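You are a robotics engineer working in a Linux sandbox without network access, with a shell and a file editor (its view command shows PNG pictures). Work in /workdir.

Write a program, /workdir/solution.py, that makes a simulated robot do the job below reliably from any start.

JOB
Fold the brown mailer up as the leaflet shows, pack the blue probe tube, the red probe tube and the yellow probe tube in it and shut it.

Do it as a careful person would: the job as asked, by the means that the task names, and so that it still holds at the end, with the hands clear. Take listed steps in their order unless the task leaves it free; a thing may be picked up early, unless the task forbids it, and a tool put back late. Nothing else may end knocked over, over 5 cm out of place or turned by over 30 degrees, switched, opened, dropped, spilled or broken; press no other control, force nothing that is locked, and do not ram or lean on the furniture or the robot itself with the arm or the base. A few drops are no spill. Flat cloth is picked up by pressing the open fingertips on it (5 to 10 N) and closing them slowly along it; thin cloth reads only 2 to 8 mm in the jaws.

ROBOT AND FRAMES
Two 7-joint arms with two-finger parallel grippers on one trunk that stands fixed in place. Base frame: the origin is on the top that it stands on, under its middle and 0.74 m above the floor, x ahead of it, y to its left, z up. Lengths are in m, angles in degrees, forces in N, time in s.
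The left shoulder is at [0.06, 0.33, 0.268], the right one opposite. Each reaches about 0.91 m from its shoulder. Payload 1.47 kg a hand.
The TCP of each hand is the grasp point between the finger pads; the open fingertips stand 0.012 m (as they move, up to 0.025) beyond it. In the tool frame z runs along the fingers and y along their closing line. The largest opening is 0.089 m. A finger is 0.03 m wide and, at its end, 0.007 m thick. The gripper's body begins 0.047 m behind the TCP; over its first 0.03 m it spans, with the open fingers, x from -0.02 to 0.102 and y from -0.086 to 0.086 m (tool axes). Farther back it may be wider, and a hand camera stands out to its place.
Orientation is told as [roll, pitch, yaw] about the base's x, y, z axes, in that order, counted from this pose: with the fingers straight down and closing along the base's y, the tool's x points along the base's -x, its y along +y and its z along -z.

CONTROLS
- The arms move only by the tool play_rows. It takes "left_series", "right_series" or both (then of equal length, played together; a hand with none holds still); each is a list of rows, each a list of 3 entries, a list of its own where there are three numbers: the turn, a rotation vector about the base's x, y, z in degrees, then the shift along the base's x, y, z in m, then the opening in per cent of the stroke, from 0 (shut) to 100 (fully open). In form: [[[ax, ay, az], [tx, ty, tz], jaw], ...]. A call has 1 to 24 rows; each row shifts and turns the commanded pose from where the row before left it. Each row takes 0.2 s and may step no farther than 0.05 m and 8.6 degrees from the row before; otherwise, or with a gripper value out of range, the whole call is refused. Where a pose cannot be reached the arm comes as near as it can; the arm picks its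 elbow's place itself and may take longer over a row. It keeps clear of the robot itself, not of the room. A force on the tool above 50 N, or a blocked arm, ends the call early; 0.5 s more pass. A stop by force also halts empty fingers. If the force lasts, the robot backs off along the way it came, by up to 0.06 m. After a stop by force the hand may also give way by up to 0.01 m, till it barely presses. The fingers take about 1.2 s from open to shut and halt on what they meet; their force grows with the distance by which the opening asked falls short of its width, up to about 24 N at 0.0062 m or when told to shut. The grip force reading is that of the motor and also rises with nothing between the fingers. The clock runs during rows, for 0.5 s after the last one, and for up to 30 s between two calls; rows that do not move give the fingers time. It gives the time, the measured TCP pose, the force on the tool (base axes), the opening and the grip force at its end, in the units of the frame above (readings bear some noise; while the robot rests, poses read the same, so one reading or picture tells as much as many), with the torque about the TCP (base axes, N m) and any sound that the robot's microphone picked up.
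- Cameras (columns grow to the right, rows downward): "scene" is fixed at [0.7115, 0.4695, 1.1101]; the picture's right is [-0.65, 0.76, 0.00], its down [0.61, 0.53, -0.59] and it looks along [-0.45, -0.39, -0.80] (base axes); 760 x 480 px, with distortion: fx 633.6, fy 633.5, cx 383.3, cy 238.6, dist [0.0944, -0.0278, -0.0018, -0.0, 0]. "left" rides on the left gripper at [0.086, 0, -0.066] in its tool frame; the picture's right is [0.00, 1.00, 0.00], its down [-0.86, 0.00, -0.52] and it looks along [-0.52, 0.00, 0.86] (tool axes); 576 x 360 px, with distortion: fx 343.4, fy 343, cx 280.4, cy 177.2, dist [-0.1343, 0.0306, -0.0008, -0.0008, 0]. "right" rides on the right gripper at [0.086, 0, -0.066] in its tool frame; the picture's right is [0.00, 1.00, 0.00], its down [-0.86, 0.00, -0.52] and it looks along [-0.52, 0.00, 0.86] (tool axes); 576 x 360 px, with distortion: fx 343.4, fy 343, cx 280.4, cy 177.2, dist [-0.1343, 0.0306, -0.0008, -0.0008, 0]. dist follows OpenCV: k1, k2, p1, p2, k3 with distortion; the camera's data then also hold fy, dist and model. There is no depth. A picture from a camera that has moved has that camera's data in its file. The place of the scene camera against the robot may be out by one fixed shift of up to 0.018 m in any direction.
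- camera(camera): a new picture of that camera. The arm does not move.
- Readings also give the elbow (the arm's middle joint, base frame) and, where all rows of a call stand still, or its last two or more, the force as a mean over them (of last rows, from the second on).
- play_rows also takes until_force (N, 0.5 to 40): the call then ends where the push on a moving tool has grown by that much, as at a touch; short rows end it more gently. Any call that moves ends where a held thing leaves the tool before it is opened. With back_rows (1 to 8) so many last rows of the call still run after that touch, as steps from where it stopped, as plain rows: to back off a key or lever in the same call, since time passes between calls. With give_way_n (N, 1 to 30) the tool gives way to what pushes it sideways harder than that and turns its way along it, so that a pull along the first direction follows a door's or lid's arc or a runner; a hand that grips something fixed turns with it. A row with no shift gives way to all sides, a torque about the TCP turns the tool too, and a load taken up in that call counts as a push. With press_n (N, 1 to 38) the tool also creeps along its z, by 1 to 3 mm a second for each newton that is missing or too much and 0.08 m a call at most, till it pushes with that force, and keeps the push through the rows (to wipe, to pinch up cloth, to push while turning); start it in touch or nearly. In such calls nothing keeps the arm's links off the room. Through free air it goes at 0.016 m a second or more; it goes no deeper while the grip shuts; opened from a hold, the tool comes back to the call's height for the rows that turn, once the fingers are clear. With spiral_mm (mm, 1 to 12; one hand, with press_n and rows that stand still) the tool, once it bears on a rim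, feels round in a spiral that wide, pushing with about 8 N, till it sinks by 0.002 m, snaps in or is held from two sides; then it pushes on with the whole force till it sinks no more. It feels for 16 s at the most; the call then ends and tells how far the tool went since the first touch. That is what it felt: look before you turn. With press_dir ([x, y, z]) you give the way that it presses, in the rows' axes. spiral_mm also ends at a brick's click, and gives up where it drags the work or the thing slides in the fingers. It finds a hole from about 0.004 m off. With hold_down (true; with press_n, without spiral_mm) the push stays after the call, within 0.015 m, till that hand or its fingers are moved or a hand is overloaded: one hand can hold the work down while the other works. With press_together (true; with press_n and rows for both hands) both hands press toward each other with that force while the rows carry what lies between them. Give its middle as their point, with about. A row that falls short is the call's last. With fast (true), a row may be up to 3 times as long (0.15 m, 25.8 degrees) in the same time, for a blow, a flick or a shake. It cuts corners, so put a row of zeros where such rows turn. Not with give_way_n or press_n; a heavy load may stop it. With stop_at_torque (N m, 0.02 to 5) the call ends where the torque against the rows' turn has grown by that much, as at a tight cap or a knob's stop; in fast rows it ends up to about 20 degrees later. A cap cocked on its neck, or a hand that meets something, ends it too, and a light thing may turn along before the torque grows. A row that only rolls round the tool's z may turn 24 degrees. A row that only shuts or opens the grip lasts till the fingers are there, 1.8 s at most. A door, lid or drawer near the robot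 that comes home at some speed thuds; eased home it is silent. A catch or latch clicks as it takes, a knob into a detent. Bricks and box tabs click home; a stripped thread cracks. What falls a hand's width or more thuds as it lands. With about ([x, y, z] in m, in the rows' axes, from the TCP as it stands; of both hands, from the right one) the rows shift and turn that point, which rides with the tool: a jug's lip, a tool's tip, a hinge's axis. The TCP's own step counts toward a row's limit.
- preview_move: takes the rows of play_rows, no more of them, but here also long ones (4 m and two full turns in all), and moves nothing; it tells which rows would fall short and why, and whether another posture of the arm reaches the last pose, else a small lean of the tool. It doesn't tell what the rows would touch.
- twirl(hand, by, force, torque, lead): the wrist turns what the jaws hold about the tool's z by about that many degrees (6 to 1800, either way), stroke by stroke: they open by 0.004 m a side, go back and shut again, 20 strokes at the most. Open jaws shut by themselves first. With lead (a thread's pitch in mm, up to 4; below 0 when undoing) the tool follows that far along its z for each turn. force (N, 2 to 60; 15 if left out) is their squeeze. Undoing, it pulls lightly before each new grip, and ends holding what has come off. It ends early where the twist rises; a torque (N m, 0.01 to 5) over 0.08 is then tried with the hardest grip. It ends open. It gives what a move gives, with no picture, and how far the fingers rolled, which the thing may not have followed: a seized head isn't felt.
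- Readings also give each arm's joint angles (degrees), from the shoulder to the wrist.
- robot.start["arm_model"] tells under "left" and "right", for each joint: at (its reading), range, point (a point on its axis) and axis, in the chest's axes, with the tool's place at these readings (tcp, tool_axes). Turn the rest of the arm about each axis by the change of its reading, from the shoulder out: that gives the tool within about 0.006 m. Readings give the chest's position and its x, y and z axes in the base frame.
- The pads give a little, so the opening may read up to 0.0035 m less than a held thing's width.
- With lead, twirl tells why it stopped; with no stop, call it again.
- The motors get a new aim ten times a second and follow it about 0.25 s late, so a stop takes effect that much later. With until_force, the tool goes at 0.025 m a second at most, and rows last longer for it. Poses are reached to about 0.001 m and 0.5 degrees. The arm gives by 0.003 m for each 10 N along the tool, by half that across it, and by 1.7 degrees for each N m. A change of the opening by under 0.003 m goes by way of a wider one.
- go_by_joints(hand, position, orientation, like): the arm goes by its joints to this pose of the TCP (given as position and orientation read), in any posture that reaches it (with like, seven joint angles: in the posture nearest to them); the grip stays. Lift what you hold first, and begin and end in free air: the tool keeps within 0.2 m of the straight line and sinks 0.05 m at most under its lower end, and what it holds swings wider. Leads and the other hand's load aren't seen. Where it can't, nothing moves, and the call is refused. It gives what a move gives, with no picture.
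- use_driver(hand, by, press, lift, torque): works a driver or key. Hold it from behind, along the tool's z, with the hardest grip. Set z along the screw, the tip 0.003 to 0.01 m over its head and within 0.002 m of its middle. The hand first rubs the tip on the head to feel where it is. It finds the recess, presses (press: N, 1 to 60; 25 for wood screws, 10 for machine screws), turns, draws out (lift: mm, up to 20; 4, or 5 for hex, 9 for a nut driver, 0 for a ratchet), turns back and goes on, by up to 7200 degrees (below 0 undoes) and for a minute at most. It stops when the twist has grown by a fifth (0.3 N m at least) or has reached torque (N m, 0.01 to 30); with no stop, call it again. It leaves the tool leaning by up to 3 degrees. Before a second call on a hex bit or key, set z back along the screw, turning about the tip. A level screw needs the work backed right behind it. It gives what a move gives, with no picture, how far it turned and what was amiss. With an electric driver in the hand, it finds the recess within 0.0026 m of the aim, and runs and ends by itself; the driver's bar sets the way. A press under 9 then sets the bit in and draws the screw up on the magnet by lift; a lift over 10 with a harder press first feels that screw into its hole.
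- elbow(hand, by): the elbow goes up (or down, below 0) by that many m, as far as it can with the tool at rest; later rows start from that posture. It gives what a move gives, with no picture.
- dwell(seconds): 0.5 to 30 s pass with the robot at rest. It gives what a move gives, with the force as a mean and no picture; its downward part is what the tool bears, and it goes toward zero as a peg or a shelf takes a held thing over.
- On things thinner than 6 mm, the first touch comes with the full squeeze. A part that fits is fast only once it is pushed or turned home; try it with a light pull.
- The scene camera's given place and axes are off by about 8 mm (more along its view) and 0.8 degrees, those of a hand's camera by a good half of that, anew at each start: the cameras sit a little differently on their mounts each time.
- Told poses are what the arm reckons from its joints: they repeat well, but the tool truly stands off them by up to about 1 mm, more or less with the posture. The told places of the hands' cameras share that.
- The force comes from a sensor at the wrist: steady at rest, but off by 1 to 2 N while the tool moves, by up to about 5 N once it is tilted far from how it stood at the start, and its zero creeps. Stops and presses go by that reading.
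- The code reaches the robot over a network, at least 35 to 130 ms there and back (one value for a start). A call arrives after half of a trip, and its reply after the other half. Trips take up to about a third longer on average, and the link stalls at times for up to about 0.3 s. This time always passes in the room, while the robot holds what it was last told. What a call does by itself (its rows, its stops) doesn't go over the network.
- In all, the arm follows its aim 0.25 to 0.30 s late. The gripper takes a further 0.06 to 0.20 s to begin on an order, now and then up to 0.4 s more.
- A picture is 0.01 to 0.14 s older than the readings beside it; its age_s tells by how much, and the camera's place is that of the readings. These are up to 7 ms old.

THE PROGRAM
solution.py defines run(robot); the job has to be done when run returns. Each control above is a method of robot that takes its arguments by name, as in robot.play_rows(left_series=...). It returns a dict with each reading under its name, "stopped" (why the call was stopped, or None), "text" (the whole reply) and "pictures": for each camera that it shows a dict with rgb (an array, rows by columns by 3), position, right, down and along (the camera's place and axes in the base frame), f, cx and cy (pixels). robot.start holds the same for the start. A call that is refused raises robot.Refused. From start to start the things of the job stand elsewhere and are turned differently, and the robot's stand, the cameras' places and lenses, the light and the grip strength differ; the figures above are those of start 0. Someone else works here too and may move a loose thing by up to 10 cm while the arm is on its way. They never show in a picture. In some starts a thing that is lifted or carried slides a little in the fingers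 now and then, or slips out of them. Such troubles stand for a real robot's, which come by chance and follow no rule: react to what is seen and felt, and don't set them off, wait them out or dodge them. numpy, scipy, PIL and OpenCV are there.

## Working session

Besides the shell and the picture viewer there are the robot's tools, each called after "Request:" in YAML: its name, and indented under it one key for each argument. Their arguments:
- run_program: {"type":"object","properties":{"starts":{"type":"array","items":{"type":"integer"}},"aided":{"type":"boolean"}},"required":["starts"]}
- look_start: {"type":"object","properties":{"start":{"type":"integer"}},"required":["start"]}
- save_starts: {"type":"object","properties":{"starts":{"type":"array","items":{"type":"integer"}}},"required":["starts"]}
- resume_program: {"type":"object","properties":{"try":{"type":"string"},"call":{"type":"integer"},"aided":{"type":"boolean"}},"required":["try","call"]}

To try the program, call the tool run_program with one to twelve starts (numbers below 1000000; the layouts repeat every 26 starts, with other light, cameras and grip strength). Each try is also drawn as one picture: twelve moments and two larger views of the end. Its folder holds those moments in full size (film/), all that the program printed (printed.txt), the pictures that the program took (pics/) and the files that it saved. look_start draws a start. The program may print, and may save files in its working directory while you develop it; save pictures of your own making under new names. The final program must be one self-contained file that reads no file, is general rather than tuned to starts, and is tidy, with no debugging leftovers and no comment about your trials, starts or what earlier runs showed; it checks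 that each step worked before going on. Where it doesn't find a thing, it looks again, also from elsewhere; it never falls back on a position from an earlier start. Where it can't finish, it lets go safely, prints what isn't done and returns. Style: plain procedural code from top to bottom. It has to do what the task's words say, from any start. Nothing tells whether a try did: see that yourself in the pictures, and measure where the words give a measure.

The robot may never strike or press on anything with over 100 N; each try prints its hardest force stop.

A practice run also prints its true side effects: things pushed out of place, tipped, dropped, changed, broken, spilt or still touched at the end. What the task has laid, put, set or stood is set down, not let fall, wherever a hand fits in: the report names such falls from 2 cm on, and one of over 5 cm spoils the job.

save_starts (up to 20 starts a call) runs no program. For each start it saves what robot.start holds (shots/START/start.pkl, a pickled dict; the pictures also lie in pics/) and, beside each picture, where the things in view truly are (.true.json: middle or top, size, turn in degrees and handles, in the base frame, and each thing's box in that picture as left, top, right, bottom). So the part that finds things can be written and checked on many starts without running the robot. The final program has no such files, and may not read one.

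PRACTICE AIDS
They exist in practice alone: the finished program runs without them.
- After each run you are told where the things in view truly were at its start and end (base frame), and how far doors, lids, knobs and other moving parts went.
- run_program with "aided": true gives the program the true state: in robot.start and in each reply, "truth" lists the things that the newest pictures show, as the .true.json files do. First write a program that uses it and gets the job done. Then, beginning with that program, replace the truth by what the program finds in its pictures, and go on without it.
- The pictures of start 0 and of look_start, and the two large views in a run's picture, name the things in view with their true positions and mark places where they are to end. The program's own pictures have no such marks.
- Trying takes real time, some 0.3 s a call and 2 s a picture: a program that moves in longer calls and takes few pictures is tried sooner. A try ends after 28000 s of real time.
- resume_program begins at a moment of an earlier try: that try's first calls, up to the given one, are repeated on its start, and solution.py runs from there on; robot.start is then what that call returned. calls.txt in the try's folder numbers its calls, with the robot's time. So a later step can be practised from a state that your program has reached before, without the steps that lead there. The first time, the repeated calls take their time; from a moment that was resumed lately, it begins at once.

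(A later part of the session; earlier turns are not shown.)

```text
truly, at the start (base frame, m): brown mailer middle [0.235, 0.196, 0.002], turned 75.0 degrees; blue probe tube middle [0.184, -0.106, 0.009], turned -175.0 degrees; brown mailer inside top [0.231, 0.197, 0.003], turned 75.0 degrees; red probe tube middle [0.097, -0.161, 0.009], turned 178.0 degrees; yellow probe tube middle [0.056, -0.205, 0.009], turned 180.0 degrees; brown mailer right front ear middle [0.345, 0.309, 0.002], turned to -0.0 degrees (shut 90.0, open 0.0); brown mailer front wall middle [0.311, 0.176, 0.002], turned to 0.0 degrees (shut 90.0, open 0.0); brown mailer right outer wall middle [0.273, 0.34, 0.002], turned to -0.0 degrees (shut 90.0, open 0.0); brown mailer right wall top middle [0.282, 0.372, 0.002], turned to -0.0 degrees (shut 90.0, open 0.0); brown mailer right inner wall middle [0.29, 0.403, 0.002], turned to 0.0 degrees (shut 90.0, open 0.0); brown mailer left front ear middle [0.275, 0.044, 0.002], turned to -0.0 degrees (shut 90.0, open 0.0); brown mailer right back ear middle [0.196, 0.349, 0.002], turned to 0.0 degrees (shut 90.0, open 0.0); brown mailer back wall middle [0.159, 0.216, 0.002], turned to -0.0 degrees (shut 90.0, open 0.0); brown mailer left inner wall middle [0.18, -0.01, 0.002], turned to 0.0 degrees (shut 90.0, open 0.0); brown mailer left outer wall middle [0.197, 0.052, 0.002], turned to -0.0 degrees (shut 90.0, open 0.0); brown mailer left wall top middle [0.189, 0.02, 0.002], turned to -0.0 degrees (shut 90.0, open 0.0)
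truly, at the end (base frame, m): brown mailer middle [0.286, 0.047, 0.002], turned 90.0 degrees; brown mailer left wall top middle [0.286, -0.069, 0.061], turned to 88.7 degrees (shut 90.0, open 0.0); brown mailer left front ear middle [0.314, -0.069, 0.03], turned to 89.4 degrees (shut 90.0, open 0.0); brown mailer left outer wall middle [0.286, -0.073, 0.031], turned to 89.5 degrees (shut 90.0, open 0.0); brown mailer left lid wing middle [0.285, -0.061, 0.037], turned to 92.0 degrees (shut 90.0, open 0.0); brown mailer left inner wall middle [0.286, -0.066, 0.032], turned to 90.6 degrees (shut 90.0, open 0.0); brown mailer lid middle [0.286, 0.047, 0.058], turned to 91.3 degrees (shut 90.0, open 0.0); brown mailer front wall middle [0.335, 0.047, 0.031], turned to 89.0 degrees (shut 90.0, open 0.0); brown mailer right wall top middle [0.285, 0.163, 0.06], turned to 93.3 degrees (shut 90.0, open 0.0); brown mailer tuck flap middle [0.332, 0.047, 0.03], turned to 88.3 degrees (shut 90.0, open 0.0); brown mailer right outer wall middle [0.285, 0.166, 0.031], turned to 89.5 degrees (shut 90.0, open 0.0); brown mailer right inner wall middle [0.285, 0.159, 0.031], turned to 86.0 degrees (shut 90.0, open 0.0); brown mailer back wall middle [0.237, 0.047, 0.031], turned to 91.3 degrees (shut 90.0, open 0.0)
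truly, parts that move: brown mailer right front ear turns from 90 (shut) to 0 (open) degrees: -0 at the start, -10.3 to 160.6 on the way, 89.5 at the end; brown mailer front wall turns from 90 (shut) to 0 (open) degrees: 0 at the start, 0 to 139.8 on the way, 89 at the end; brown mailer right outer wall turns from 90 (shut) to 0 (open) degrees: -0 at the start, -0.2 to 90.4 on the way, 89.5 at the end; brown mailer right wall top turns from 90 (shut) to 0 (open) degrees: -0 at the start, -0 to 94.4 on the way, 93.3 at the end; brown mailer right inner wall turns from 90 (shut) to 0 (open) degrees: 0 at the start, 0 to 110.4 on the way, 86 at the end; brown mailer left front ear turns from 90 (shut) to 0 (open) degrees: -0 at the start, -10.3 to 142.2 on the way, 89.4 at the end; brown mailer right back ear turns from 90 (shut) to 0 (open) degrees: 0 at the start, -13.3 to 152.9 on the way, 89.4 at the end; brown mailer back wall turns from 90 (shut) to 0 (open) degrees: -0 at the start, -0 to 142.4 on the way, 91.3 at the end
While packing the tubes: the tube slipped out of the right hand.
The mailer is folded, packed and shut.

start 176: the program ran to its end; ended at 682 s after 333 calls; force stops 0; side effects: none; picture: runs/074_start176/film.png
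truly, at the start (base frame, m): brown mailer middle [0.166, 0.147, 0.002], turned 99.0 degrees; blue probe tube middle [0.14, -0.108, 0.009], turned 179.0 degrees; brown mailer inside top [0.162, 0.147, 0.003], turned 99.0 degrees; red probe tube middle [0.097, -0.17, 0.009], turned 178.0 degrees; yellow probe tube middle [0.141, -0.239, 0.009], turned 177.0 degrees; brown mailer front wall middle [0.243, 0.16, 0.002], turned to 0.0 degrees (shut 90.0, open 0.0); brown mailer left front ear middle [0.264, 0.024, 0.002], turned to -0.0 degrees (shut 90.0, open 0.0); brown mailer left outer wall middle [0.19, 0.0, 0.002], turned to -0.0 degrees (shut 90.0, open 0.0); brown mailer left wall top middle [0.195, -0.032, 0.002], turned to -0.0 degrees (shut 90.0, open 0.0); brown mailer left inner wall middle [0.2, -0.064, 0.002], turned to 0.0 degrees (shut 90.0, open 0.0); brown mailer left back ear middle [0.112, -0.001, 0.002], turned to 0.0 degrees (shut 90.0, open 0.0); brown mailer back wall middle [0.088, 0.135, 0.002], turned to -0.0 degrees (shut 90.0, open 0.0); brown mailer right outer wall middle [0.142, 0.294, 0.002], turned to -0.0 degrees (shut 90.0, open 0.0); brown mailer right wall top middle [0.136, 0.327, 0.002], turned to -0.0 degrees (shut 90.0, open 0.0)
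truly, at the end (base frame, m): brown mailer middle [0.235, 0.061, 0.002], turned 93.0 degrees; brown mailer left wall top middle [0.241, -0.055, 0.061], turned to 88.1 degrees (shut 90.0, open 0.0); brown mailer left front ear middle [0.269, -0.053, 0.03], turned to 89.4 degrees (shut 90.0, open 0.0); brown mailer left outer wall middle [0.241, -0.058, 0.031], turned to 89.5 degrees (shut 90.0, open 0.0); brown mailer left inner wall middle [0.24, -0.051, 0.032], turned to 91.2 degrees (shut 90.0, open 0.0); brown mailer left lid wing middle [0.239, -0.046, 0.037], turned to 92.3 degrees (shut 90.0, open 0.0); brown mailer front wall middle [0.284, 0.064, 0.031], turned to 89.0 degrees (shut 90.0, open 0.0); brown mailer tuck flap middle [0.281, 0.063, 0.03], turned to 88.2 degrees (shut 90.0, open 0.0); brown mailer lid middle [0.235, 0.061, 0.058], turned to 91.3 degrees (shut 90.0, open 0.0); brown mailer right wall top middle [0.229, 0.177, 0.06], turned to 94.5 degrees (shut 90.0, open 0.0); brown mailer right outer wall middle [0.229, 0.18, 0.031], turned to 89.6 degrees (shut 90.0, open 0.0); brown mailer right inner wall middle [0.229, 0.173, 0.031], turned to 84.8 degrees (shut 90.0, open 0.0); brown mailer back wall middle [0.187, 0.059, 0.031], turned to 91.3 degrees (shut 90.0, open 0.0)
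truly, parts that move: brown mailer front wall turns from 90 (shut) to 0 (open) degrees: 0 at the start, 0 to 140 on the way, 89 at the end; brown mailer left front ear turns from 90 (shut) to 0 (open) degrees: -0 at the start, -10.7 to 138.3 on the way, 89.4 at the end; brown mailer left outer wall turns from 90 (shut) to 0 (open) degrees: -0 at the start, -0 to 90.4 on the way, 89.5 at the end; brown mailer left wall top turns from 90 (shut) to 0 (open) degrees: -0 at the start, -0 to 89.3 on the way, 88.1 at the end; brown mailer left inner wall turns from 90 (shut) to 0 (open) degrees: 0 at the start, 0 to 110.6 on the way, 91.2 at the end; brown mailer left back ear turns from 90 (shut) to 0 (open) degrees: 0 at the start, -12.9 to 153.9 on the way, 89.4 at the end; brown mailer back wall turns from 90 (shut) to 0 (open) degrees: -0 at the start, -0.5 to 142.2 on the way, 91.3 at the end; brown mailer right outer wall turns from 90 (shut) to 0 (open) degrees: -0 at the start, -0.2 to 90.4 on the way, 89.6 at the end
The mailer is folded, packed and shut.

start 177: the program ran to its end; ended at 728 s after 359 calls; force stops 0; side effects: none; picture: runs/074_start177/film.png
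truly, at the start (base frame, m): brown mailer middle [0.2, 0.184, 0.002], turned 74.0 degrees; blue probe tube middle [0.13, -0.103, 0.009], turned -176.0 degrees; brown mailer inside top [0.196, 0.185, 0.003], turned 74.0 degrees; red probe tube middle [0.035, -0.153, 0.009], turned -179.0 degrees; yellow probe tube middle [0.046, -0.198, 0.009], turned -180.0 degrees; brown mailer right front ear middle [0.312, 0.294, 0.002], turned to -0.0 degrees (shut 90.0, open 0.0); brown mailer front wall middle [0.275, 0.162, 0.002], turned to 0.0 degrees (shut 90.0, open 0.0); brown mailer right outer wall middle [0.241, 0.327, 0.002], turned to -0.0 degrees (shut 90.0, open 0.0); brown mailer right wall top middle [0.25, 0.358, 0.002], turned to 0.0 degrees (shut 90.0, open 0.0); brown mailer left front ear middle [0.236, 0.03, 0.002], turned to -0.0 degrees (shut 90.0, open 0.0); brown mailer right inner wall middle [0.259, 0.389, 0.002], turned to 0.0 degrees (shut 90.0, open 0.0); brown mailer right back ear middle [0.164, 0.337, 0.002], turned to 0.0 degrees (shut 90.0, open 0.0); brown mailer back wall middle [0.124, 0.205, 0.002], turned to -0.0 degrees (shut 90.0, open 0.0); brown mailer left outer wall middle [0.159, 0.04, 0.002], turned to -0.0 degrees (shut 90.0, open 0.0); brown mailer left inner wall middle [0.141, -0.022, 0.002], turned to 0.0 degrees (shut 90.0, open 0.0); brown mailer left wall top middle [0.15, 0.009, 0.002], turned to -0.0 degrees (shut 90.0, open 0.0)
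truly, at the end (base frame, m): brown mailer middle [0.236, 0.049, 0.002], turned 90.0 degrees; brown mailer left wall top middle [0.236, -0.068, 0.061], turned to 88.1 degrees (shut 90.0, open 0.0); brown mailer left front ear middle [0.264, -0.067, 0.03], turned to 89.4 degrees (shut 90.0, open 0.0); brown mailer left outer wall middle [0.236, -0.071, 0.031], turned to 89.5 degrees (shut 90.0, open 0.0); brown mailer left lid wing middle [0.235, -0.059, 0.037], turned to 91.3 degrees (shut 90.0, open 0.0); brown mailer left inner wall middle [0.236, -0.064, 0.032], turned to 91.2 degrees (shut 90.0, open 0.0); brown mailer front wall middle [0.286, 0.049, 0.031], turned to 89.0 degrees (shut 90.0, open 0.0); brown mailer tuck flap middle [0.282, 0.049, 0.03], turned to 88.5 degrees (shut 90.0, open 0.0); brown mailer lid middle [0.236, 0.049, 0.059], turned to 91.1 degrees (shut 90.0, open 0.0); brown mailer right wall top middle [0.236, 0.165, 0.06], turned to 93.3 degrees (shut 90.0, open 0.0); brown mailer right lid wing middle [0.234, 0.157, 0.037], turned to 88.9 degrees (shut 90.0, open 0.0); brown mailer right outer wall middle [0.236, 0.168, 0.031], turned to 89.5 degrees (shut 90.0, open 0.0); brown mailer right inner wall middle [0.236, 0.161, 0.031], turned to 85.9 degrees (shut 90.0, open 0.0); brown mailer back wall middle [0.188, 0.048, 0.031], turned to 91.3 degrees (shut 90.0, open 0.0)
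truly, parts that move: brown mailer right front ear turns from 90 (shut) to 0 (open) degrees: -0 at the start, -10 to 159.5 on the way, 89.4 at the end; brown mailer front wall turns from 90 (shut) to 0 (open) degrees: 0 at the start, 0 to 139.6 on the way, 89 at the end; brown mailer right outer wall turns from 90 (shut) to 0 (open) degrees: -0 at the start, -0.2 to 90.4 on the way, 89.5 at the end; brown mailer right wall top turns from 90 (shut) to 0 (open) degrees: 0 at the start, 0 to 94.3 on the way, 93.3 at the end; brown mailer left front ear turns from 90 (shut) to 0 (open) degrees: -0 at the start, -10 to 141.8 on the way, 89.4 at the end; brown mailer right inner wall turns from 90 (shut) to 0 (open) degrees: 0 at the start, 0 to 111.3 on the way, 85.9 at the end; brown mailer right back ear turns from 90 (shut) to 0 (open) degrees: 0 at the start, -12.3 to 153.3 on the way, 89.4 at the end; brown mailer back wall turns from 90 (shut) to 0 (open) degrees: -0 at the start, -0.8 to 141.9 on the way, 91.3 at the end
While packing the tubes: the right hand came down on something beside the tube.
The mailer is folded, packed and shut.

start 179: the program ran to its end; ended at 664 s after 313 calls; force stops 0; side effects: none; picture: runs/074_start179/film.png
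truly, at the start (base frame, m): brown mailer middle [0.27, 0.193, 0.002], turned 91.0 degrees; blue probe tube middle [0.227, -0.08, 0.009], turned 173.0 degrees; brown mailer inside top [0.266, 0.193, 0.003], turned 91.0 degrees; red probe tube middle [0.227, -0.146, 0.009], turned 178.0 degrees; yellow probe tube middle [0.233, -0.197, 0.009], turned -173.0 degrees; brown mailer right front ear middle [0.344, 0.332, 0.002], turned to -0.0 degrees (shut 90.0, open 0.0); brown mailer front wall middle [0.348, 0.195, 0.002], turned to 0.0 degrees (shut 90.0, open 0.0); brown mailer right outer wall middle [0.267, 0.342, 0.002], turned to -0.0 degrees (shut 90.0, open 0.0); brown mailer right wall top middle [0.266, 0.375, 0.002], turned to -0.0 degrees (shut 90.0, open 0.0); brown mailer right inner wall middle [0.265, 0.407, 0.002], turned to 0.0 degrees (shut 90.0, open 0.0); brown mailer left inner wall middle [0.275, -0.021, 0.002], turned to 0.0 degrees (shut 90.0, open 0.0); brown mailer left front ear middle [0.35, 0.058, 0.002], turned to -0.0 degrees (shut 90.0, open 0.0); brown mailer left wall top middle [0.274, 0.011, 0.002], turned to -0.0 degrees (shut 90.0, open 0.0); brown mailer right back ear middle [0.19, 0.328, 0.002], turned to 0.0 degrees (shut 90.0, open 0.0); brown mailer left outer wall middle [0.274, 0.044, 0.002], turned to -0.0 degrees (shut 90.0, open 0.0); brown mailer back wall middle [0.191, 0.191, 0.002], turned to -0.0 degrees (shut 90.0, open 0.0)
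truly, at the end (base frame, m): brown mailer left wall top middle [0.287, -0.067, 0.061], turned to 88.0 degrees (shut 90.0, open 0.0); brown mailer left front ear middle [0.315, -0.067, 0.03], turned to 89.4 degrees (shut 90.0, open 0.0); brown mailer left outer wall middle [0.287, -0.071, 0.031], turned to 89.5 degrees (shut 90.0, open 0.0); brown mailer left lid wing middle [0.285, -0.058, 0.037], turned to 92.3 degrees (shut 90.0, open 0.0); brown mailer left inner wall middle [0.287, -0.064, 0.032], turned to 91.3 degrees (shut 90.0, open 0.0); brown mailer right wall top middle [0.285, 0.165, 0.06], turned to 93.3 degrees (shut 90.0, open 0.0); brown mailer lid middle [0.286, 0.049, 0.058], turned to 91.3 degrees (shut 90.0, open 0.0); brown mailer front wall middle [0.335, 0.049, 0.031], turned to 89.0 degrees (shut 90.0, open 0.0); brown mailer tuck flap middle [0.332, 0.049, 0.03], turned to 88.3 degrees (shut 90.0, open 0.0); brown mailer right outer wall middle [0.285, 0.168, 0.031], turned to 89.5 degrees (shut 90.0, open 0.0); brown mailer right inner wall middle [0.285, 0.161, 0.031], turned to 86.0 degrees (shut 90.0, open 0.0); brown mailer back wall middle [0.238, 0.048, 0.031], turned to 91.3 degrees (shut 90.0, open 0.0)
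truly, parts that move: brown mailer right front ear turns from 90 (shut) to 0 (open) degrees: -0 at the start, -10.1 to 159.9 on the way, 89.5 at the end; brown mailer front wall turns from 90 (shut) to 0 (open) degrees: 0 at the start, 0 to 139.7 on the way, 89 at the end; brown mailer right outer wall turns from 90 (shut) to 0 (open) degrees: -0 at the start, -0.2 to 90.5 on the way, 89.5 at the end; brown mailer right wall top turns from 90 (shut) to 0 (open) degrees: -0 at the start, -0 to 94.3 on the way, 93.3 at the end; brown mailer right inner wall turns from 90 (shut) to 0 (open) degrees: 0 at the start, 0 to 110.5 on the way, 86 at the end; brown mailer left inner wall turns from 90 (shut) to 0 (open) degrees: 0 at the start, 0 to 109.7 on the way, 91.3 at the end; brown mailer left front ear turns from 90 (shut) to 0 (open) degrees: -0 at the start, -10.1 to 139.5 on the way, 89.4 at the end; brown mailer left wall top turns from 90 (shut) to 0 (open) degrees: -0 at the start, -0 to 89.6 on the way, 88 at the end
The mailer is folded, packed and shut.
```

```bash
cd /workdir; ls runs | tail -20; ls runs/074_start169; cat runs/074_start169/printed.txt; cmp solution.py runs/074_start158/solution.py && echo same; wc -l solution.py
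```

```text
071_start138
071_start139
071_start142
071_start56
071_start69
071_start74
072_start138
073_start138
074_start158
074_start163
074_start166
074_start167
074_start169
074_start170
074_start172
074_start174
074_start175
074_start176
074_start177
074_start179
calls.txt
film
film.png
pics
printed.txt
solution.py
While shutting the lid: the left hand stopped in row 3 (left hand): the force on the tool passed its limit at 52 N (the readings are from after the stop); the commanded pose is now the measured one.
While shutting the lid: the lid does not stay shut.
While shutting the lid: the lid does not stay shut.
While shutting the lid: the lid does not stay shut.
While shutting the lid: the right hand met something above the front wall.
Not done: shutting the lid
same
1409 solution.py
```

```bash
cd /workdir; cat src/d_steps.py
```

```text
# ---------------------------------------------------------------- holding and turning the mailer

def reach_in(goal, height):
    """Bring the right hand to the mailer at height, or over the top of the lid if it comes from behind that."""
    behind = (pose_of("right")[0] - at(-25, 0, 0)) @ along_box(1, 0, 0) < 0
    travel("right", goal, OVER_LID if behind and state["folds"]["back"] > 20 else height)


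def hold_down(spot, axes, opening=0.0, force=22.0, x=0.0):
    """Press the mailer on the bench with the right fingertips at spot, and see where it then lies."""
    pose = fingertips(at(*spot), axes, opening, x)
    walls_up = state["folds"]["front"] > 20
    reach_in(moved(pose, UP * max(12, 68 * walls_up - spot[2])), 110 if walls_up else 60)
    touch_down("right", pose)
    press("right", force, stay=True)
    planned = at(*spot)
    look_at_mailer()
    if np.linalg.norm(at(*spot) - planned) > 14:
        raise Trouble("the mailer moved before it was held")


def check_pinch():
    if not 1.5 < opening_of("right") < 6:
        raise Trouble("the front wall is not between the right fingers")


def pinch_front_wall(v):
    """Take the upright front wall between the right fingers."""
    go_to_rest("left")
    u = 49 + 36 / np.tan(np.radians(state["folds"]["front"]))
    pose = (at((49 + u) / 2, v, 46), tool(UP, (0, 1, 0)), 36.0)
    reach_in(moved(pose, UP * 42), 105)
    if move("right", [pose], step=5, until_force=4):
        raise Trouble("the right hand met something above the front wall")
    set_opening("right", 0)
    check_pinch()


def carry(places, **options):
    """Slide the mailer through places with the right hand, which keeps its place on it."""
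    position, axes, opening = pose_of("right")
    origin, frame = box_frame()
    position, axes = frame.T @ (position - origin), frame.T @ axes
    way = [(origin + frame @ position, frame @ axes, opening) for origin, frame in map(box_frame, places)]
    move("right", way, step=22, **options)
    state["place"] = np.array(places[-1], float)


def turn_mailer(wish, yaw, v=0.0, also=None):
    """Bring the mailer to yaw, as near to wish as there is room; also names folds to leave room for."""
    v = min((v, -55, 55, -85, 85), key=lambda v: max(0, 175 - np.linalg.norm(at(49, v, 0)[:2] - ARM_BASE["left"])))
    places = plan_turn(wish, yaw, v, {**state["folds"], **(also or {})})
    error = state["place"] - places[-1]
    if np.hypot(*error[:2]) > 20 or abs(error[2]) > 8:
        pinch_front_wall(v)
        for first in range(0, len(places), 7):
            if first % 14 == 0 and 0 < first < len(places) - 3:
                raise_elbow("right")
            carry(places[first:first + 7])
            check_pinch()
        pose = moved(pose_of("right"), opening=36)
        move("right", [pose] * 3 + [moved(pose, UP * 65)])


# ---------------------------------------------------------------- front and back wall

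def wall_pose(wall, reach, v, axes, angle, steep):
    """The closed left fingers behind the front (1) or back (-1) wall, reach from its hinge."""
    (c, s), (ce, se) = cs(angle), cs(max(angle, steep))
    point = at(wall * (49 + reach * c + 1.5 * s - 11 * ce), v, 1.5 + reach * s - 1.5 * c - 11 * se)
    return fingertips(point, axes, x=-16)


def crease_wall(name, pose_at, leave_at, peak, rows):
    """Push a wall over from below, again if need be, until it stays nearly upright."""
    for _ in range(3):
        angle = state["folds"][name]
        if angle > 76:
            return
        first = pose_at(max(-4, angle - 30))
        out = moved(first, unit(-first[1][:, 2] * (1, 1, 0)) * 30)
        travel("left", moved(out, UP * 50), 0)
        move("left", [out, first] + [pose_at(a) for a in np.linspace(max(0, angle - 25), peak, rows)])
        wait(4 if name == "front" else 7)
        move("left", leave_at(peak))
        state["folds"][name] = max(angle, 0.54 * peak)
        look_at_mailer()
    if state["folds"][name] < 70:
        raise Trouble(f"the {name} wall does not stay up")


def fold_front_wall():
    """Draw the blank to the bench's edge, so that a finger gets under its front wall, and crease that."""
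    if state["folds"]["front"] > 76:
        return
    # The hands work on the mailer's right part where it lies far to the left, to keep the arms apart.
    # The left fingers keep to one side of the thumb notch in the wall's middle.
    v = np.clip(160 - state["place"][1], -100, 65)
    v = min(v, -26) if v < 12 else max(v, 26)

    def finger_gap():
        return min(at(96, v + half, 0)[0] for half in (-18, 18)) - state["bench front"]

    go_to_rest("left")
    for _ in range(6):
        if finger_gap() > 8:
            break
        # The pressing fingers take the blank along until its front wall overhangs the bench.
        pose = fingertips(at(-10, max(v - 35, -70), 3), tool(UP, (-1, 0, 0)), STROKE)
        travel("right", moved(pose, UP * 15), 70)
        touch_down("right", pose)
        press("right", 8, rows=3)
        carry([state["place"] + (min(1.5 * (15 - finger_gap()), 130), 0, 0)], press_n=8, press_dir=[0, 0, -1])
        lift("right", 35)
        look_at_mailer()
    else:
        raise Trouble("the blank cannot be drawn to the bench's edge")
    watch(["front"])
    hold_down((-30, v - 35, 3), tool(UP, (-1, 0, 0)), STROKE)

    def pose_at(angle):
        return wall_pose(1, 58.5, v, tool(lean(0, 42), (1, 0, 0)), angle, 48)

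    def leave_at(peak):
        return [pose_at(a) for a in np.linspace(peak - 10, 60, 6)] + [moved(pose_at(60), UP * 30, back=60)]

    crease_wall("front", pose_at, leave_at, 156, 20)


def fold_back_wall():
    """The lid and its tuck flap overhang the bench and serve as the lever."""
    if state["folds"]["back"] > 76:
        return
    turn_mailer((265, 150), -90, also={"back": 143})
    watch(["back"])
    hold_down((20, 174, 3), tool(lean(90, 25), (0, 1, 0)), 31, x=16)

    def pose_at(angle, reach=None):
        reach = reach or (np.interp(angle, [95, 125], [207, 58]) if state["folds"]["back"] < 30 else 58)
        return wall_pose(-1, reach, 20, tool(lean(180, 38), (-1, 0, 0)), angle, 52)

    def leave_at(peak):
        way = [pose_at(a, 58) for a in np.linspace(peak - 12, 100, 4)]
        return way + [(at(-200, 20, 100), *way[-1][1:]), (at(-230, 20, 240), *way[-1][1:])]

    crease_wall("back", pose_at, leave_at, 152, 30)


# ---------------------------------------------------------------- ears, side walls and wings

# The places at which one or the other end of the mailer overhangs the bench toward the left hand.
END_TO_FRONT = {1: ((255, 150), 0), -1: ((235, 125), 205)}
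PACKING_PLACE = ((250, 140), 0)
# The folds of a side's outer wall, top and inner wall, from locked over sprung open to flat.
SIDE_SHAPES = ((89.5, 84, 95.5), (48, 43, 60), (33, 46, 66), (25, 4, 4), (0, 0, 0))
# The corners of the closed fingers, in tool axes from their ends.
FINGER_CORNERS = np.array([(x, y * half, -z) for x in (-16, 16) for y in (-1, 1)
                           for half, z in ((7, 0), (13, 10), (13, 24))])


def side_tool(side, azimuth, tilt):
    """The left hand leaning out over one end of the mailer, its camera toward the front."""
    return tool(lean(side * azimuth, tilt), lean(side * (azimuth - 90), 90))


def flap_pose(name, u, reach, angle, axes):
    """The closed left fingers on the outer face of an ear or wing; u is a place on its flat hinge."""
    parent, (_, hinge_v), (side, _), _ = PANELS[name]
    turn, shift = panel_frames(state["folds"])[parent]
    flat, inward = along_box(0, side, 0), along_box(*turn[:, 2])
    c, s = cs(angle)
    outer = flat * s - inward * c
    stand_off = CARD / 2 - (FINGER_CORNERS @ axes.T @ outer).min()
    hinge = at(*(turn @ (u, hinge_v, CARD / 2) + shift))
    return fingertips(hinge + (flat * c + inward * s) * reach + outer * stand_off, axes)


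def ear_pose(name, angle):
    wall = 1 if name[0] == "front ear" else -1
    azimuth = 90 + wall * np.interp(angle, [0, 90, 160], [-5, 0, 12 if wall > 0 else 25])
    axes = side_tool(name[1], azimuth, np.interp(angle, [0, 90, 160], [58, 50, 40]))
    u = wall * np.interp(angle, [60, 100, 160], [73, 71, 60])
    return flap_pose(name, u, np.interp(angle, [0, 90], [30, 36]), angle, axes)


def wing_pose(name, angle):
    axes = side_tool(name[1], np.interp(angle, [0, 90, 160], [95, 85, 55]), np.interp(angle, [90, 160], [50, 45]))
    return flap_pose(name, -165, 40, angle, axes)


def crease_flap(name, pose_at, peak):
    """Sweep an ear or wing round to peak and keep it there for a while."""
    start = max(-17, state["folds"][name] - 25)
    first = pose_at(name, start)
    outside = moved(first, back=55)
    sweep = [pose_at(name, a) for a in np.linspace(start + 5, peak, 14)]
    move("left", [moved(outside, UP * 45), outside, first] + sweep)
    wait(3)
    move("left", [pose_at(name, a) for a in np.linspace(peak, 80, 5)] + [moved(pose_at(name, 80), UP * 30, back=50)])
    state["folds"][name] = max(state["folds"][name], 88)


def beside(side):
    """Bring the left hand from above to one end of the mailer."""
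    travel("left", fingertips(at(0, side * 230, 130), side_tool(side, 90, 45)), 0)


def push_wall_upright(side, wall):
    """Push the front (1) or back (-1) wall in again, from one end of the mailer."""
    axes = side_tool(side, 90 - wall * 32, 55)

    def pose_at(angle):
        c, s = cs(angle)
        outer = along_box(wall * s, 0, -c)
        corners = FINGER_CORNERS[FINGER_CORNERS[:, 2] == 0] @ axes.T
        point = at(wall * (49 + 38 * c), side * 100, 1.5 + 38 * s) + 1.5 * outer
        return fingertips(point - corners[np.argmin(corners @ outer)], axes)

    outside = moved(pose_at(50), along_box(0, side * 70, 20))
    move("left", [outside, pose_at(50), pose_at(75), pose_at(94)], step=15)
    wait(1.5)
    move("left", [pose_at(50), outside])
    name = "front" if wall > 0 else "back"
    state["folds"][name] = max(state["folds"][name], 83)


def hold_floor(side, v=52):
    """Hold the floor, v from its middle toward the far end from side."""
    back = lean(0, 10) if side > 0 else lean(90, 8)
    hold_down((12, -side * v, 3), tool(back, (1, 0, 0)), force=20)


def fold_ears(side):
    """Fold in the two ears at one end, with both walls upright."""
    ears = [("back ear", side), ("front ear", side)]
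    peak = 148 if state["locked"] else 158
    watch(ears)
    for _ in range(4):
        short = [name for name in ears if state["folds"][name] < 70]
        leaning = [wall for wall, name in ((1, "front"), (-1, "back")) if state["folds"][name] < 79]
        if not short and not leaning:
            return
        beside(side)
        for name in short:
            crease_flap(name, ear_pose, peak)
        if not short:
            for wall in leaning:
                push_wall_upright(side, wall)
        look_at_mailer()
        peak = min(peak + 8, 172)
    if min(state["folds"][name] for name in ears) < 60 or min(state["folds"]["front"], state["folds"]["back"]) < 72:
        raise Trouble("the ears do not stay folded in")


def roll_pose(side, v, z, tilt, opening):
    """The left hand across the side wall, the end of its inner finger's pad at (v, z)."""
    axes = tool(spin((0, 1, 0), 2) @ lean(side * 90, tilt), (1, 0, 0))
    outward = axes[:, 1] * np.sign(axes[:, 1] @ along_box(0, side, 0))
    return fingertips(at(12, side * v, z) + outward * opening / 2, axes, opening)


def way_over_flat_wall():
    """The inner finger raises the outer wall from below and rolls the inner wall over the ears."""
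    way = [(230, 60, 30, 45), (265, 20, 30, 45), (262, -30, 35, 45)]
    for angle in np.linspace(-16, 80, 11):
        (c, s), reach = cs(angle), np.interp(angle, [-16, 20, 80], [120, 114, 98])
        way.append((119 + reach * c, 1.5 + reach * s, np.interp(angle, [30, 80], [47, 32]), 45))
    for angle in np.linspace(90, 180, 7):
        c, s = cs(angle)
        way.append((119 + 36 * c + 7 * s, 62 + 36 * s, np.interp(angle, [90, 150, 180], [30, 12, 8]), 45))
    return way


def way_over_sprung_wall():
    """The outer finger raises a wall that has sprung open, while the inner one passes over it."""
    outer_finger = [(215, 60, 50, 88), (205, 30, 50, 88), (195, 14, 50, 88), (170, 14, 50, 88), (150, 24, 48, 88),
                    (135, 36, 45, 85), (123, 45, 40, 80), (123, 47, 22, 58), (124, 46, 8, 43)]
    return [(v - opening * cs(tilt)[0], z + opening * cs(tilt)[1], tilt, opening)
            for v, z, tilt, opening in outer_finger]


def roll_side(side):
    """Roll the side wall over the ears and close the fingers on both of its layers."""
    way = way_over_sprung_wall() if state["folds"]["inner wall", side] > 30 else way_over_flat_wall()
    way += [(86, 48, 4, 40), (90, 36, 2, 33), (95, 27, 0, 26), (100, 23, 0, 21), (104, 23, 0, 16), (108, 25, 0, 12)]
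    way = [roll_pose(side, *step) for step in way]
    travel("left", moved(way[0], UP * 50), 0)
    move("left", way[:4])
    move("left", way[4:], step=10)
    for rise in (0, 3, 6):
        move("left", [moved(roll_pose(side, 110.5, 27 + rise, 0, 10), opening=0)])
        thickness = opening_of("left")
        if thickness < 11:
            break
    # Sliding down with a light squeeze draws the inner wall's tab into the mouth of its slot.
    set_opening("left", thickness - 1.8)
    move("left", [moved(pose_of("left"), UP * -13)], step=2, until_force=28)


def tab_clicked():
    return state["clicks"] > state["locked"]


def seat_tab(side):
    """Open the hand wide and press on the wall's top, while the inner finger keeps the tab over its slot."""
    set_opening("left", 15)
    move("left", [roll_pose(side, 107.5, 19, 0, opening) for opening in np.linspace(19, 88, 16)])
    for v in (114.5, 117):
        move("left", [roll_pose(side, 111, 19, 0, 88), roll_pose(side, v, 19, 0, 88)], step=3)
        move("left", [roll_pose(side, v, 7, 0, 88)], step=3, until_force=6)
        press("left", 31, rows=8)
        if tab_clicked():
            break
    move("left", [roll_pose(side, 102, 24, 0, 88), roll_pose(side, 102, 100, 0, 88)])


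def lock_side(side, force):
    """Press on the wall's top with the closed fingers, which drives the inner wall's tab fully home."""
    pose = fingertips(at(8, side * 113, 64), tool(lean(0, 10), (1, 0, 0)))
    if pose_of("left")[0][2] > 150:
        travel("left", moved(pose, along_box(0, side * 70, 70)), 0)
    move("left", [moved(pose, UP * 28)] * 4 + [moved(pose, UP * 9)])
    move("left", [moved(pose, UP * -7)], step=4, until_force=2)
    press("left", force, rows=8)
    move("left", [moved(pose, UP * 28), moved(pose, along_box(0, side * 70, 70))])


def fold_side(side):
    """Close one end: ears in, side wall over them, and its tab home in the floor."""
    def is_closed():
        return state["folds"]["outer wall", side] > 78 and state["folds"]["inner wall", side] > 82

    turn_mailer(*END_TO_FRONT[side])
    hold_floor(side)
    if state["folds"]["outer wall", side] < 12:
        fold_ears(side)
    watch(shapes=[{(part, side): fold for part, fold in zip(SIDE_WALL, shape)} for shape in SIDE_SHAPES])
    for force in (31, 31, 38, 38):
        if not is_closed():
            roll_side(side)
            seat_tab(side)
        lock_side(side, force)
        look_at_mailer()
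        if is_closed() and tab_clicked():
            break
    if not is_closed():
        raise Trouble("the side wall does not stay locked")
    state["locked"] += 1
    state["folds"].update({("front ear", side): 90, ("back ear", side): 90, **state["shapes"][0]})


def fold_wing(side):
    """Fold one wing of the lid in, so that it will pass inside the side wall."""
    name, peak = ("wing", side), 178 if side > 0 else 172
    if side > 0:
        turn_mailer(*PACKING_PLACE, v=-30)
        hold_floor(side, 35)
    elif pose_of("right")[0][2] > 100:
        turn_mailer(*END_TO_FRONT[side])
        hold_floor(side)
    watch([name])
    for _ in range(3):
        if state["folds"][name] > 82:
            break
        beside(side)
        crease_flap(name, wing_pose, peak)
        look_at_mailer()
        peak = min(peak + 8, 186)
    if not 76 < state["folds"][name] < 108:
        raise Trouble("a wing of the lid does not stay folded in")


# ---------------------------------------------------------------- packing

def grip_pose(tube, along=0.0, tilt=0.0, opening=28.0):
    """The right fingers on either side of a tube's upper half, along from its middle."""
    axis = lean(tube[2], 90)
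    point = np.array([*tube[:2], 10]) + axis * along
    return moved(fingertips(point, tool_axes(lean(tube[2], tilt), axis), TUBE_WIDTH), opening=opening)


def holds_tube():
    return state["right opening"] < TUBE_WIDTH - 3.5 < opening_of("right")


def grip_tube(pose, above=18.0):
    travel("right", moved(pose, UP * above), 0)
    if move("right", [pose], step=5, until_force=4):
        raise Trouble("the right hand came down on something beside the tube")
    set_opening("right", 12)
    if not holds_tube() or opening_of("right") > TUBE_WIDTH + 2.5:
        raise Trouble("no tube is between the right fingers")


def in_easy_reach(tube):
    """Whether the right hand can take a tube by its middle, clear of the robot and the mailer."""
    return (np.linalg.norm(tube[:2] - ARM_BASE["right"]) > 215 and np.linalg.norm(tube[:2]) > 145
            and tube[0] > 90 and tube[1] < state["place"][1] - 130)


def draw_tube_out(colour):
    """Draw a tube by its front end to a free spot where it can be taken by its middle."""
    tube = state["tubes"][colour]
    others = [t for name, t in state["tubes"].items() if name != colour]
    x = min(210, state["bench front"] - 112)

    def room(y):
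        points = np.linspace((x - 102, y), (x + 102, y), 12)
        return min([distance_to_tube(points, other).min() for other in others] + [40]) - 0.05 * abs(y + 70)

    goal = np.array([x, max(np.arange(-120, -10, 10.0), key=room), 0])
    grip_tube(grip_pose(tube, 90, 25))
    held = grip_pose(goal, 90, 25, opening=12)
    move("right", [moved(pose_of("right"), UP * 2), moved(held, UP * 2), held], step=12)
    set_opening("right", 28)
    lift("right", 80)
    state["tubes"][colour] = goal


def over_floor(u, v, z, opening=12.0):
    """The right fingers as they hold a tube lengthwise in the mailer, their ends at (u, v, z)."""
    return moved(fingertips(at(u, v, z), tool(UP, (0, 1, 0)), TUBE_WIDTH), opening=opening)


def lay_tube_in(tube):
    """Carry the gripped tube over the front wall and set it down; one that will not go in is taken back."""
    way = [over_floor(110, 0, 85), over_floor(60, 0, 88), over_floor(15, 0, 85)]
    lift("right", 60)
    move("right", way, step=20)
    if not holds_tube():
        raise Trouble("the tube slipped out of the right hand")
    if move("right", [over_floor(15, 0, 22)], step=5, until_force=3):
        back = grip_pose(tube, opening=12)
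        move("right", way[::-1] + [moved(back, UP * 50), moved(back, UP * 12)], step=20)
        move("right", [moved(back, UP * -2)], step=4, until_force=1.5)
        raise Trouble("the tube met something on its way into the mailer")
    move("right", [over_floor(15, 0, 11)], step=4, until_force=1.5)
    set_opening("right", 23)
    lift("right", 110)


def centre_tube(u, v):
    """Shift a tube in the mailer along its length, so that the lid's wings can pass its ends."""
    grip_tube(over_floor(u, 0, 13, 24), 72)
    move("right", [over_floor(u, -v, 13.5)], step=3, until_force=6)
    set_opening("right", 23)
    lift("right", 110)


def shove_tubes_back():
    """With one finger inside the front wall and one outside, push the tubes toward the back wall."""
    axes, opening = tool(UP, (0, 1, 0)), 66.0

    def finger_at(u, z):
        return fingertips(at(u + 7 + opening / 2, 0, z), axes, opening)

    move("right", [finger_at(16, 85), finger_at(31, 78)])
    if move("right", [finger_at(31, 13)], step=5, until_force=4) and pose_of("right")[0][2] > finger_at(31, 18)[0][2]:
        raise Trouble("the right hand met something in the mailer")
    move("right", [finger_at(-4.5, 13), finger_at(10, 13), finger_at(20, 90)], step=10)


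def fetch_tube(colour):
    if not in_easy_reach(state["tubes"][colour]):
        look_at_tube(colour, lambda tube: moved(grip_pose(tube, 80, 18, 60), UP * 100))
        draw_tube_out(colour)
    look_at_tube(colour, lambda tube: moved(grip_pose(tube, 45, 0, 60), UP * 105))
    if in_easy_reach(state["tubes"][colour]):
        grip_tube(grip_pose(state["tubes"][colour]))
        lay_tube_in(state["tubes"][colour])


def packing_place():
    """The mailer's place for packing, with room for the fingers between its front wall and the tubes."""
    (x, y), yaw = PACKING_PLACE
    nearest = max((tube[1] + abs(cs(tube[2])[1]) * TUBE_LENGTH / 2 for tube in state["tubes"].values()), default=0)
    return (x, np.clip(nearest + 100, y, y + 70)), yaw


def pack_tubes():
    """Lay the tubes in behind the front wall, one at a time, and push each back to make room for the next."""
    for _ in range(14):
        turn_mailer(*packing_place())
        go_to_rest("left")
        inside = look_into_mailer()
        state["tubes"] = {colour: tube for colour, tube in state["tubes"].items() if colour not in inside}
        outside = [colour for colour in COLOURS if colour in state["tubes"]]
        u, v = max(inside.values(), default=(-49, 0))
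        if u > 8 and abs(v) > 3.5:
            centre_tube(u, v)
        elif not outside:
            return
        elif u > -8:
            shove_tubes_back()
        else:
            fetch_tube(outside[0])
    raise Trouble("the tubes do not come to lie in the mailer")


# ---------------------------------------------------------------- shutting

def slope(angle):
    """A direction (u, z) that leans from upright toward the front by angle."""
    return np.array(cs(angle)[::-1])


def lid_point(back, lid, s, tuck=0.0, r=0.0):
    """A point (u, z) on the outer face: s along the lid, then r along its tuck flap.

    back is the back wall's fold, lid the lid's lean from upright and tuck the flap's fold.
    """
    return ((-49, 1.5) + 59 * slope(back - 90) + s * slope(lid) + r * slope(lid + tuck)
            + 1.5 * slope(lid + tuck - 90))


def lid_pose(middle, v, tilt, opening):
    return fingertips(at(middle[0], v, middle[1]), tool(lean(0, tilt), (0, 1, 0)), opening)


def finger_on(point, finger, tilt, opening):
    """The front (1) or rear (-1) left finger with its pad's end at point."""
    return lid_pose(point - finger * opening / 2 * slope(tilt + 90), -20, tilt, opening)


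def corner_grip(lid, tuck, s=70, r=27):
    """The left fingers across the fold of lid and tuck flap, which keeps the flap bent in."""
    a, b = lid_point(91, lid, s), lid_point(91, lid, 95, tuck, r)
    return lid_pose((a + b) / 2, -20, np.degrees(np.arctan2(a[1] - b[1], b[0] - a[0])), np.linalg.norm(b - a))


def crease_tuck():
    """Crease the tuck flap lightly: its spring against the front wall is what keeps the lid shut."""
    hinge = (-49, 1.5) + 154 * slope(-5)

    def astride(tilt, opening, r=20):
        return lid_pose(hinge + r * slope(tilt), 30, tilt, opening)

    turn, shift = panel_frames(state["folds"])["lid"]
    offset = (turn @ (-203, 0, 1.5) + shift)[0] - hinge[0] - 3
    first = moved(astride(30, 62), along_box(offset, 0, 0))
    travel("left", moved(first, UP * 45), 250)
    if move("left", [first], step=5, until_force=5):
        raise Trouble("the left hand came down on the tuck flap")
    move("left", [astride(30, 6)])
    move("left", [astride(tilt, 6) for tilt in np.linspace(35, 100, 12)])
    wait(4)
    move("left", [astride(tilt, 6) for tilt in np.linspace(95, 65, 5)] + [astride(65, 20), astride(65, 20, 75)])
    state["folds"]["tuck"] = 52


def swing_lid_shut():
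    """Bend the tuck flap in, lead it down behind the front wall and press the lid home."""
    def on_flap(lid, tuck, tilt=14, opening=65, r=32):
        return finger_on(lid_point(86, lid, 95, tuck, r), 1, tilt, opening)

    def on_lid(lid, s, tilt, opening):
        return finger_on(lid_point(91, lid, s), -1, tilt, opening)

    first = on_flap(2, min(40, state["folds"]["tuck"] - 12))
    travel("left", moved(first, UP * 30), 250)
    move("left", [first])
    bend = [on_flap(5, 62), on_flap(9, 80), on_flap(15, 105), on_flap(15, 116, 5, 55, 29)]
    move("left", bend + [corner_grip(20, 118)], step=10)
    for grip in ((34, 118), (48, 121), (60, 124), (68, 124, 62, 24), (73, 121, 58, 21)):
        move("left", [corner_grip(*grip)], step=6)
    move("left", [on_lid(74, 58, 20, 38), on_lid(75, 58, 5, 45), on_lid(77, 60, -5, 60)], step=10)
    move("left", [on_lid(84, 68, -5, 60), on_lid(91, 68, -5, 60)], step=4, until_force=20)
    press("left", 14, rows=8)
    wait(5)
    move("left", [moved(pose_of("left"), UP * 12)], step=3)
    state["folds"].update({"tuck": 90, "back": 90})


def lid_is_shut():
    return state["folds"]["lid"] + state["folds"]["back"] > 168


def shut_lid():
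    if not lid_is_shut():
        turn_mailer((min(285, state["bench front"] - 65), 40), 90, v=-30)
        hold_down((5, -120.5, 62), tool(lean(-90, 15), (0, -1, 0)), 62, force=26, x=-11)
        watch(["tuck"])
        look_along_lid()
        for _ in range(2):
            if state["folds"]["tuck"] < 30:
                crease_tuck()
                look_along_lid()
        watch(shapes=[{"lid": lid} for lid in (91, 68, 52, 36, 18, 0)])
        swing_lid_shut()
        lift("left", 200)
        look_at_mailer()
    if not lid_is_shut():
        raise Trouble("the lid does not stay shut")
    if pose_of("right")[0][2] < 150:
        # The side wall that was locked first only seats fully once the other walls stand square.
        lock_side(1, 31)
    go_to_rest("right")
    look_at_mailer()
    if not lid_is_shut():
        raise Trouble("the lid has sprung open again")
    go_to_rest("left")


# ---------------------------------------------------------------- the job

def let_go():
    """Set down what is held, open both hands, draw them back and take them to where they wait."""
    for hand in ("left", "right"):
        try:
            if hand == "right" and holds_tube():
                pose = pose_of(hand)
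                move(hand, [moved(pose, UP * (30 - pose[0][2]))], step=5, until_force=2, may_fall_short=True)
            pose = moved(pose_of(hand), opening=min(opening_of(hand) + 14, STROKE))
            move(hand, [pose] * 3 + [moved(pose, back=50)], step=15, may_fall_short=True)
            go_to_rest(hand)
        except Trouble as trouble:
            print(f"While letting go: {trouble}.")


def carry_out(name, step, *arguments):
    """Do a step; after trouble let go, see how the mailer lies and try again. Returns True if it got done."""
    for attempt in range(5):
        state["attempt"] = attempt
        try:
            if attempt and "place" in state:
                look_at_mailer()
            step(*arguments)
            watch()
            return True
        except Trouble as trouble:
            print(f"While {name}: {trouble}.")
            let_go()
    return False


STEPS = [("finding the mailer and the tubes", survey),
         ("folding the front wall", fold_front_wall),
         ("folding the back wall", fold_back_wall),
         ("folding the first side", fold_side, 1),
         ("folding the second side", fold_side, -1),
         ("folding the first wing", fold_wing, -1),
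         ("folding the second wing", fold_wing, 1),
         ("packing the tubes", pack_tubes),
         ("shutting the lid", shut_lid)]


def run(robot):
    state.clear()
    state.update({"robot": robot, "reply": robot.start, "clicks": 0, "locked": 0, "tubes": {},
                  "mounts": {}, "folds": dict.fromkeys(PANELS, 0.0), "left opening": STROKE, "right opening": STROKE})
    watch()
    for k, step in enumerate(STEPS):
        if not carry_out(*step):
            print("Not done:", "; ".join(left_over[0] for left_over in STEPS[k:]))
            return
    print("The mailer is folded, packed and shut.")
```

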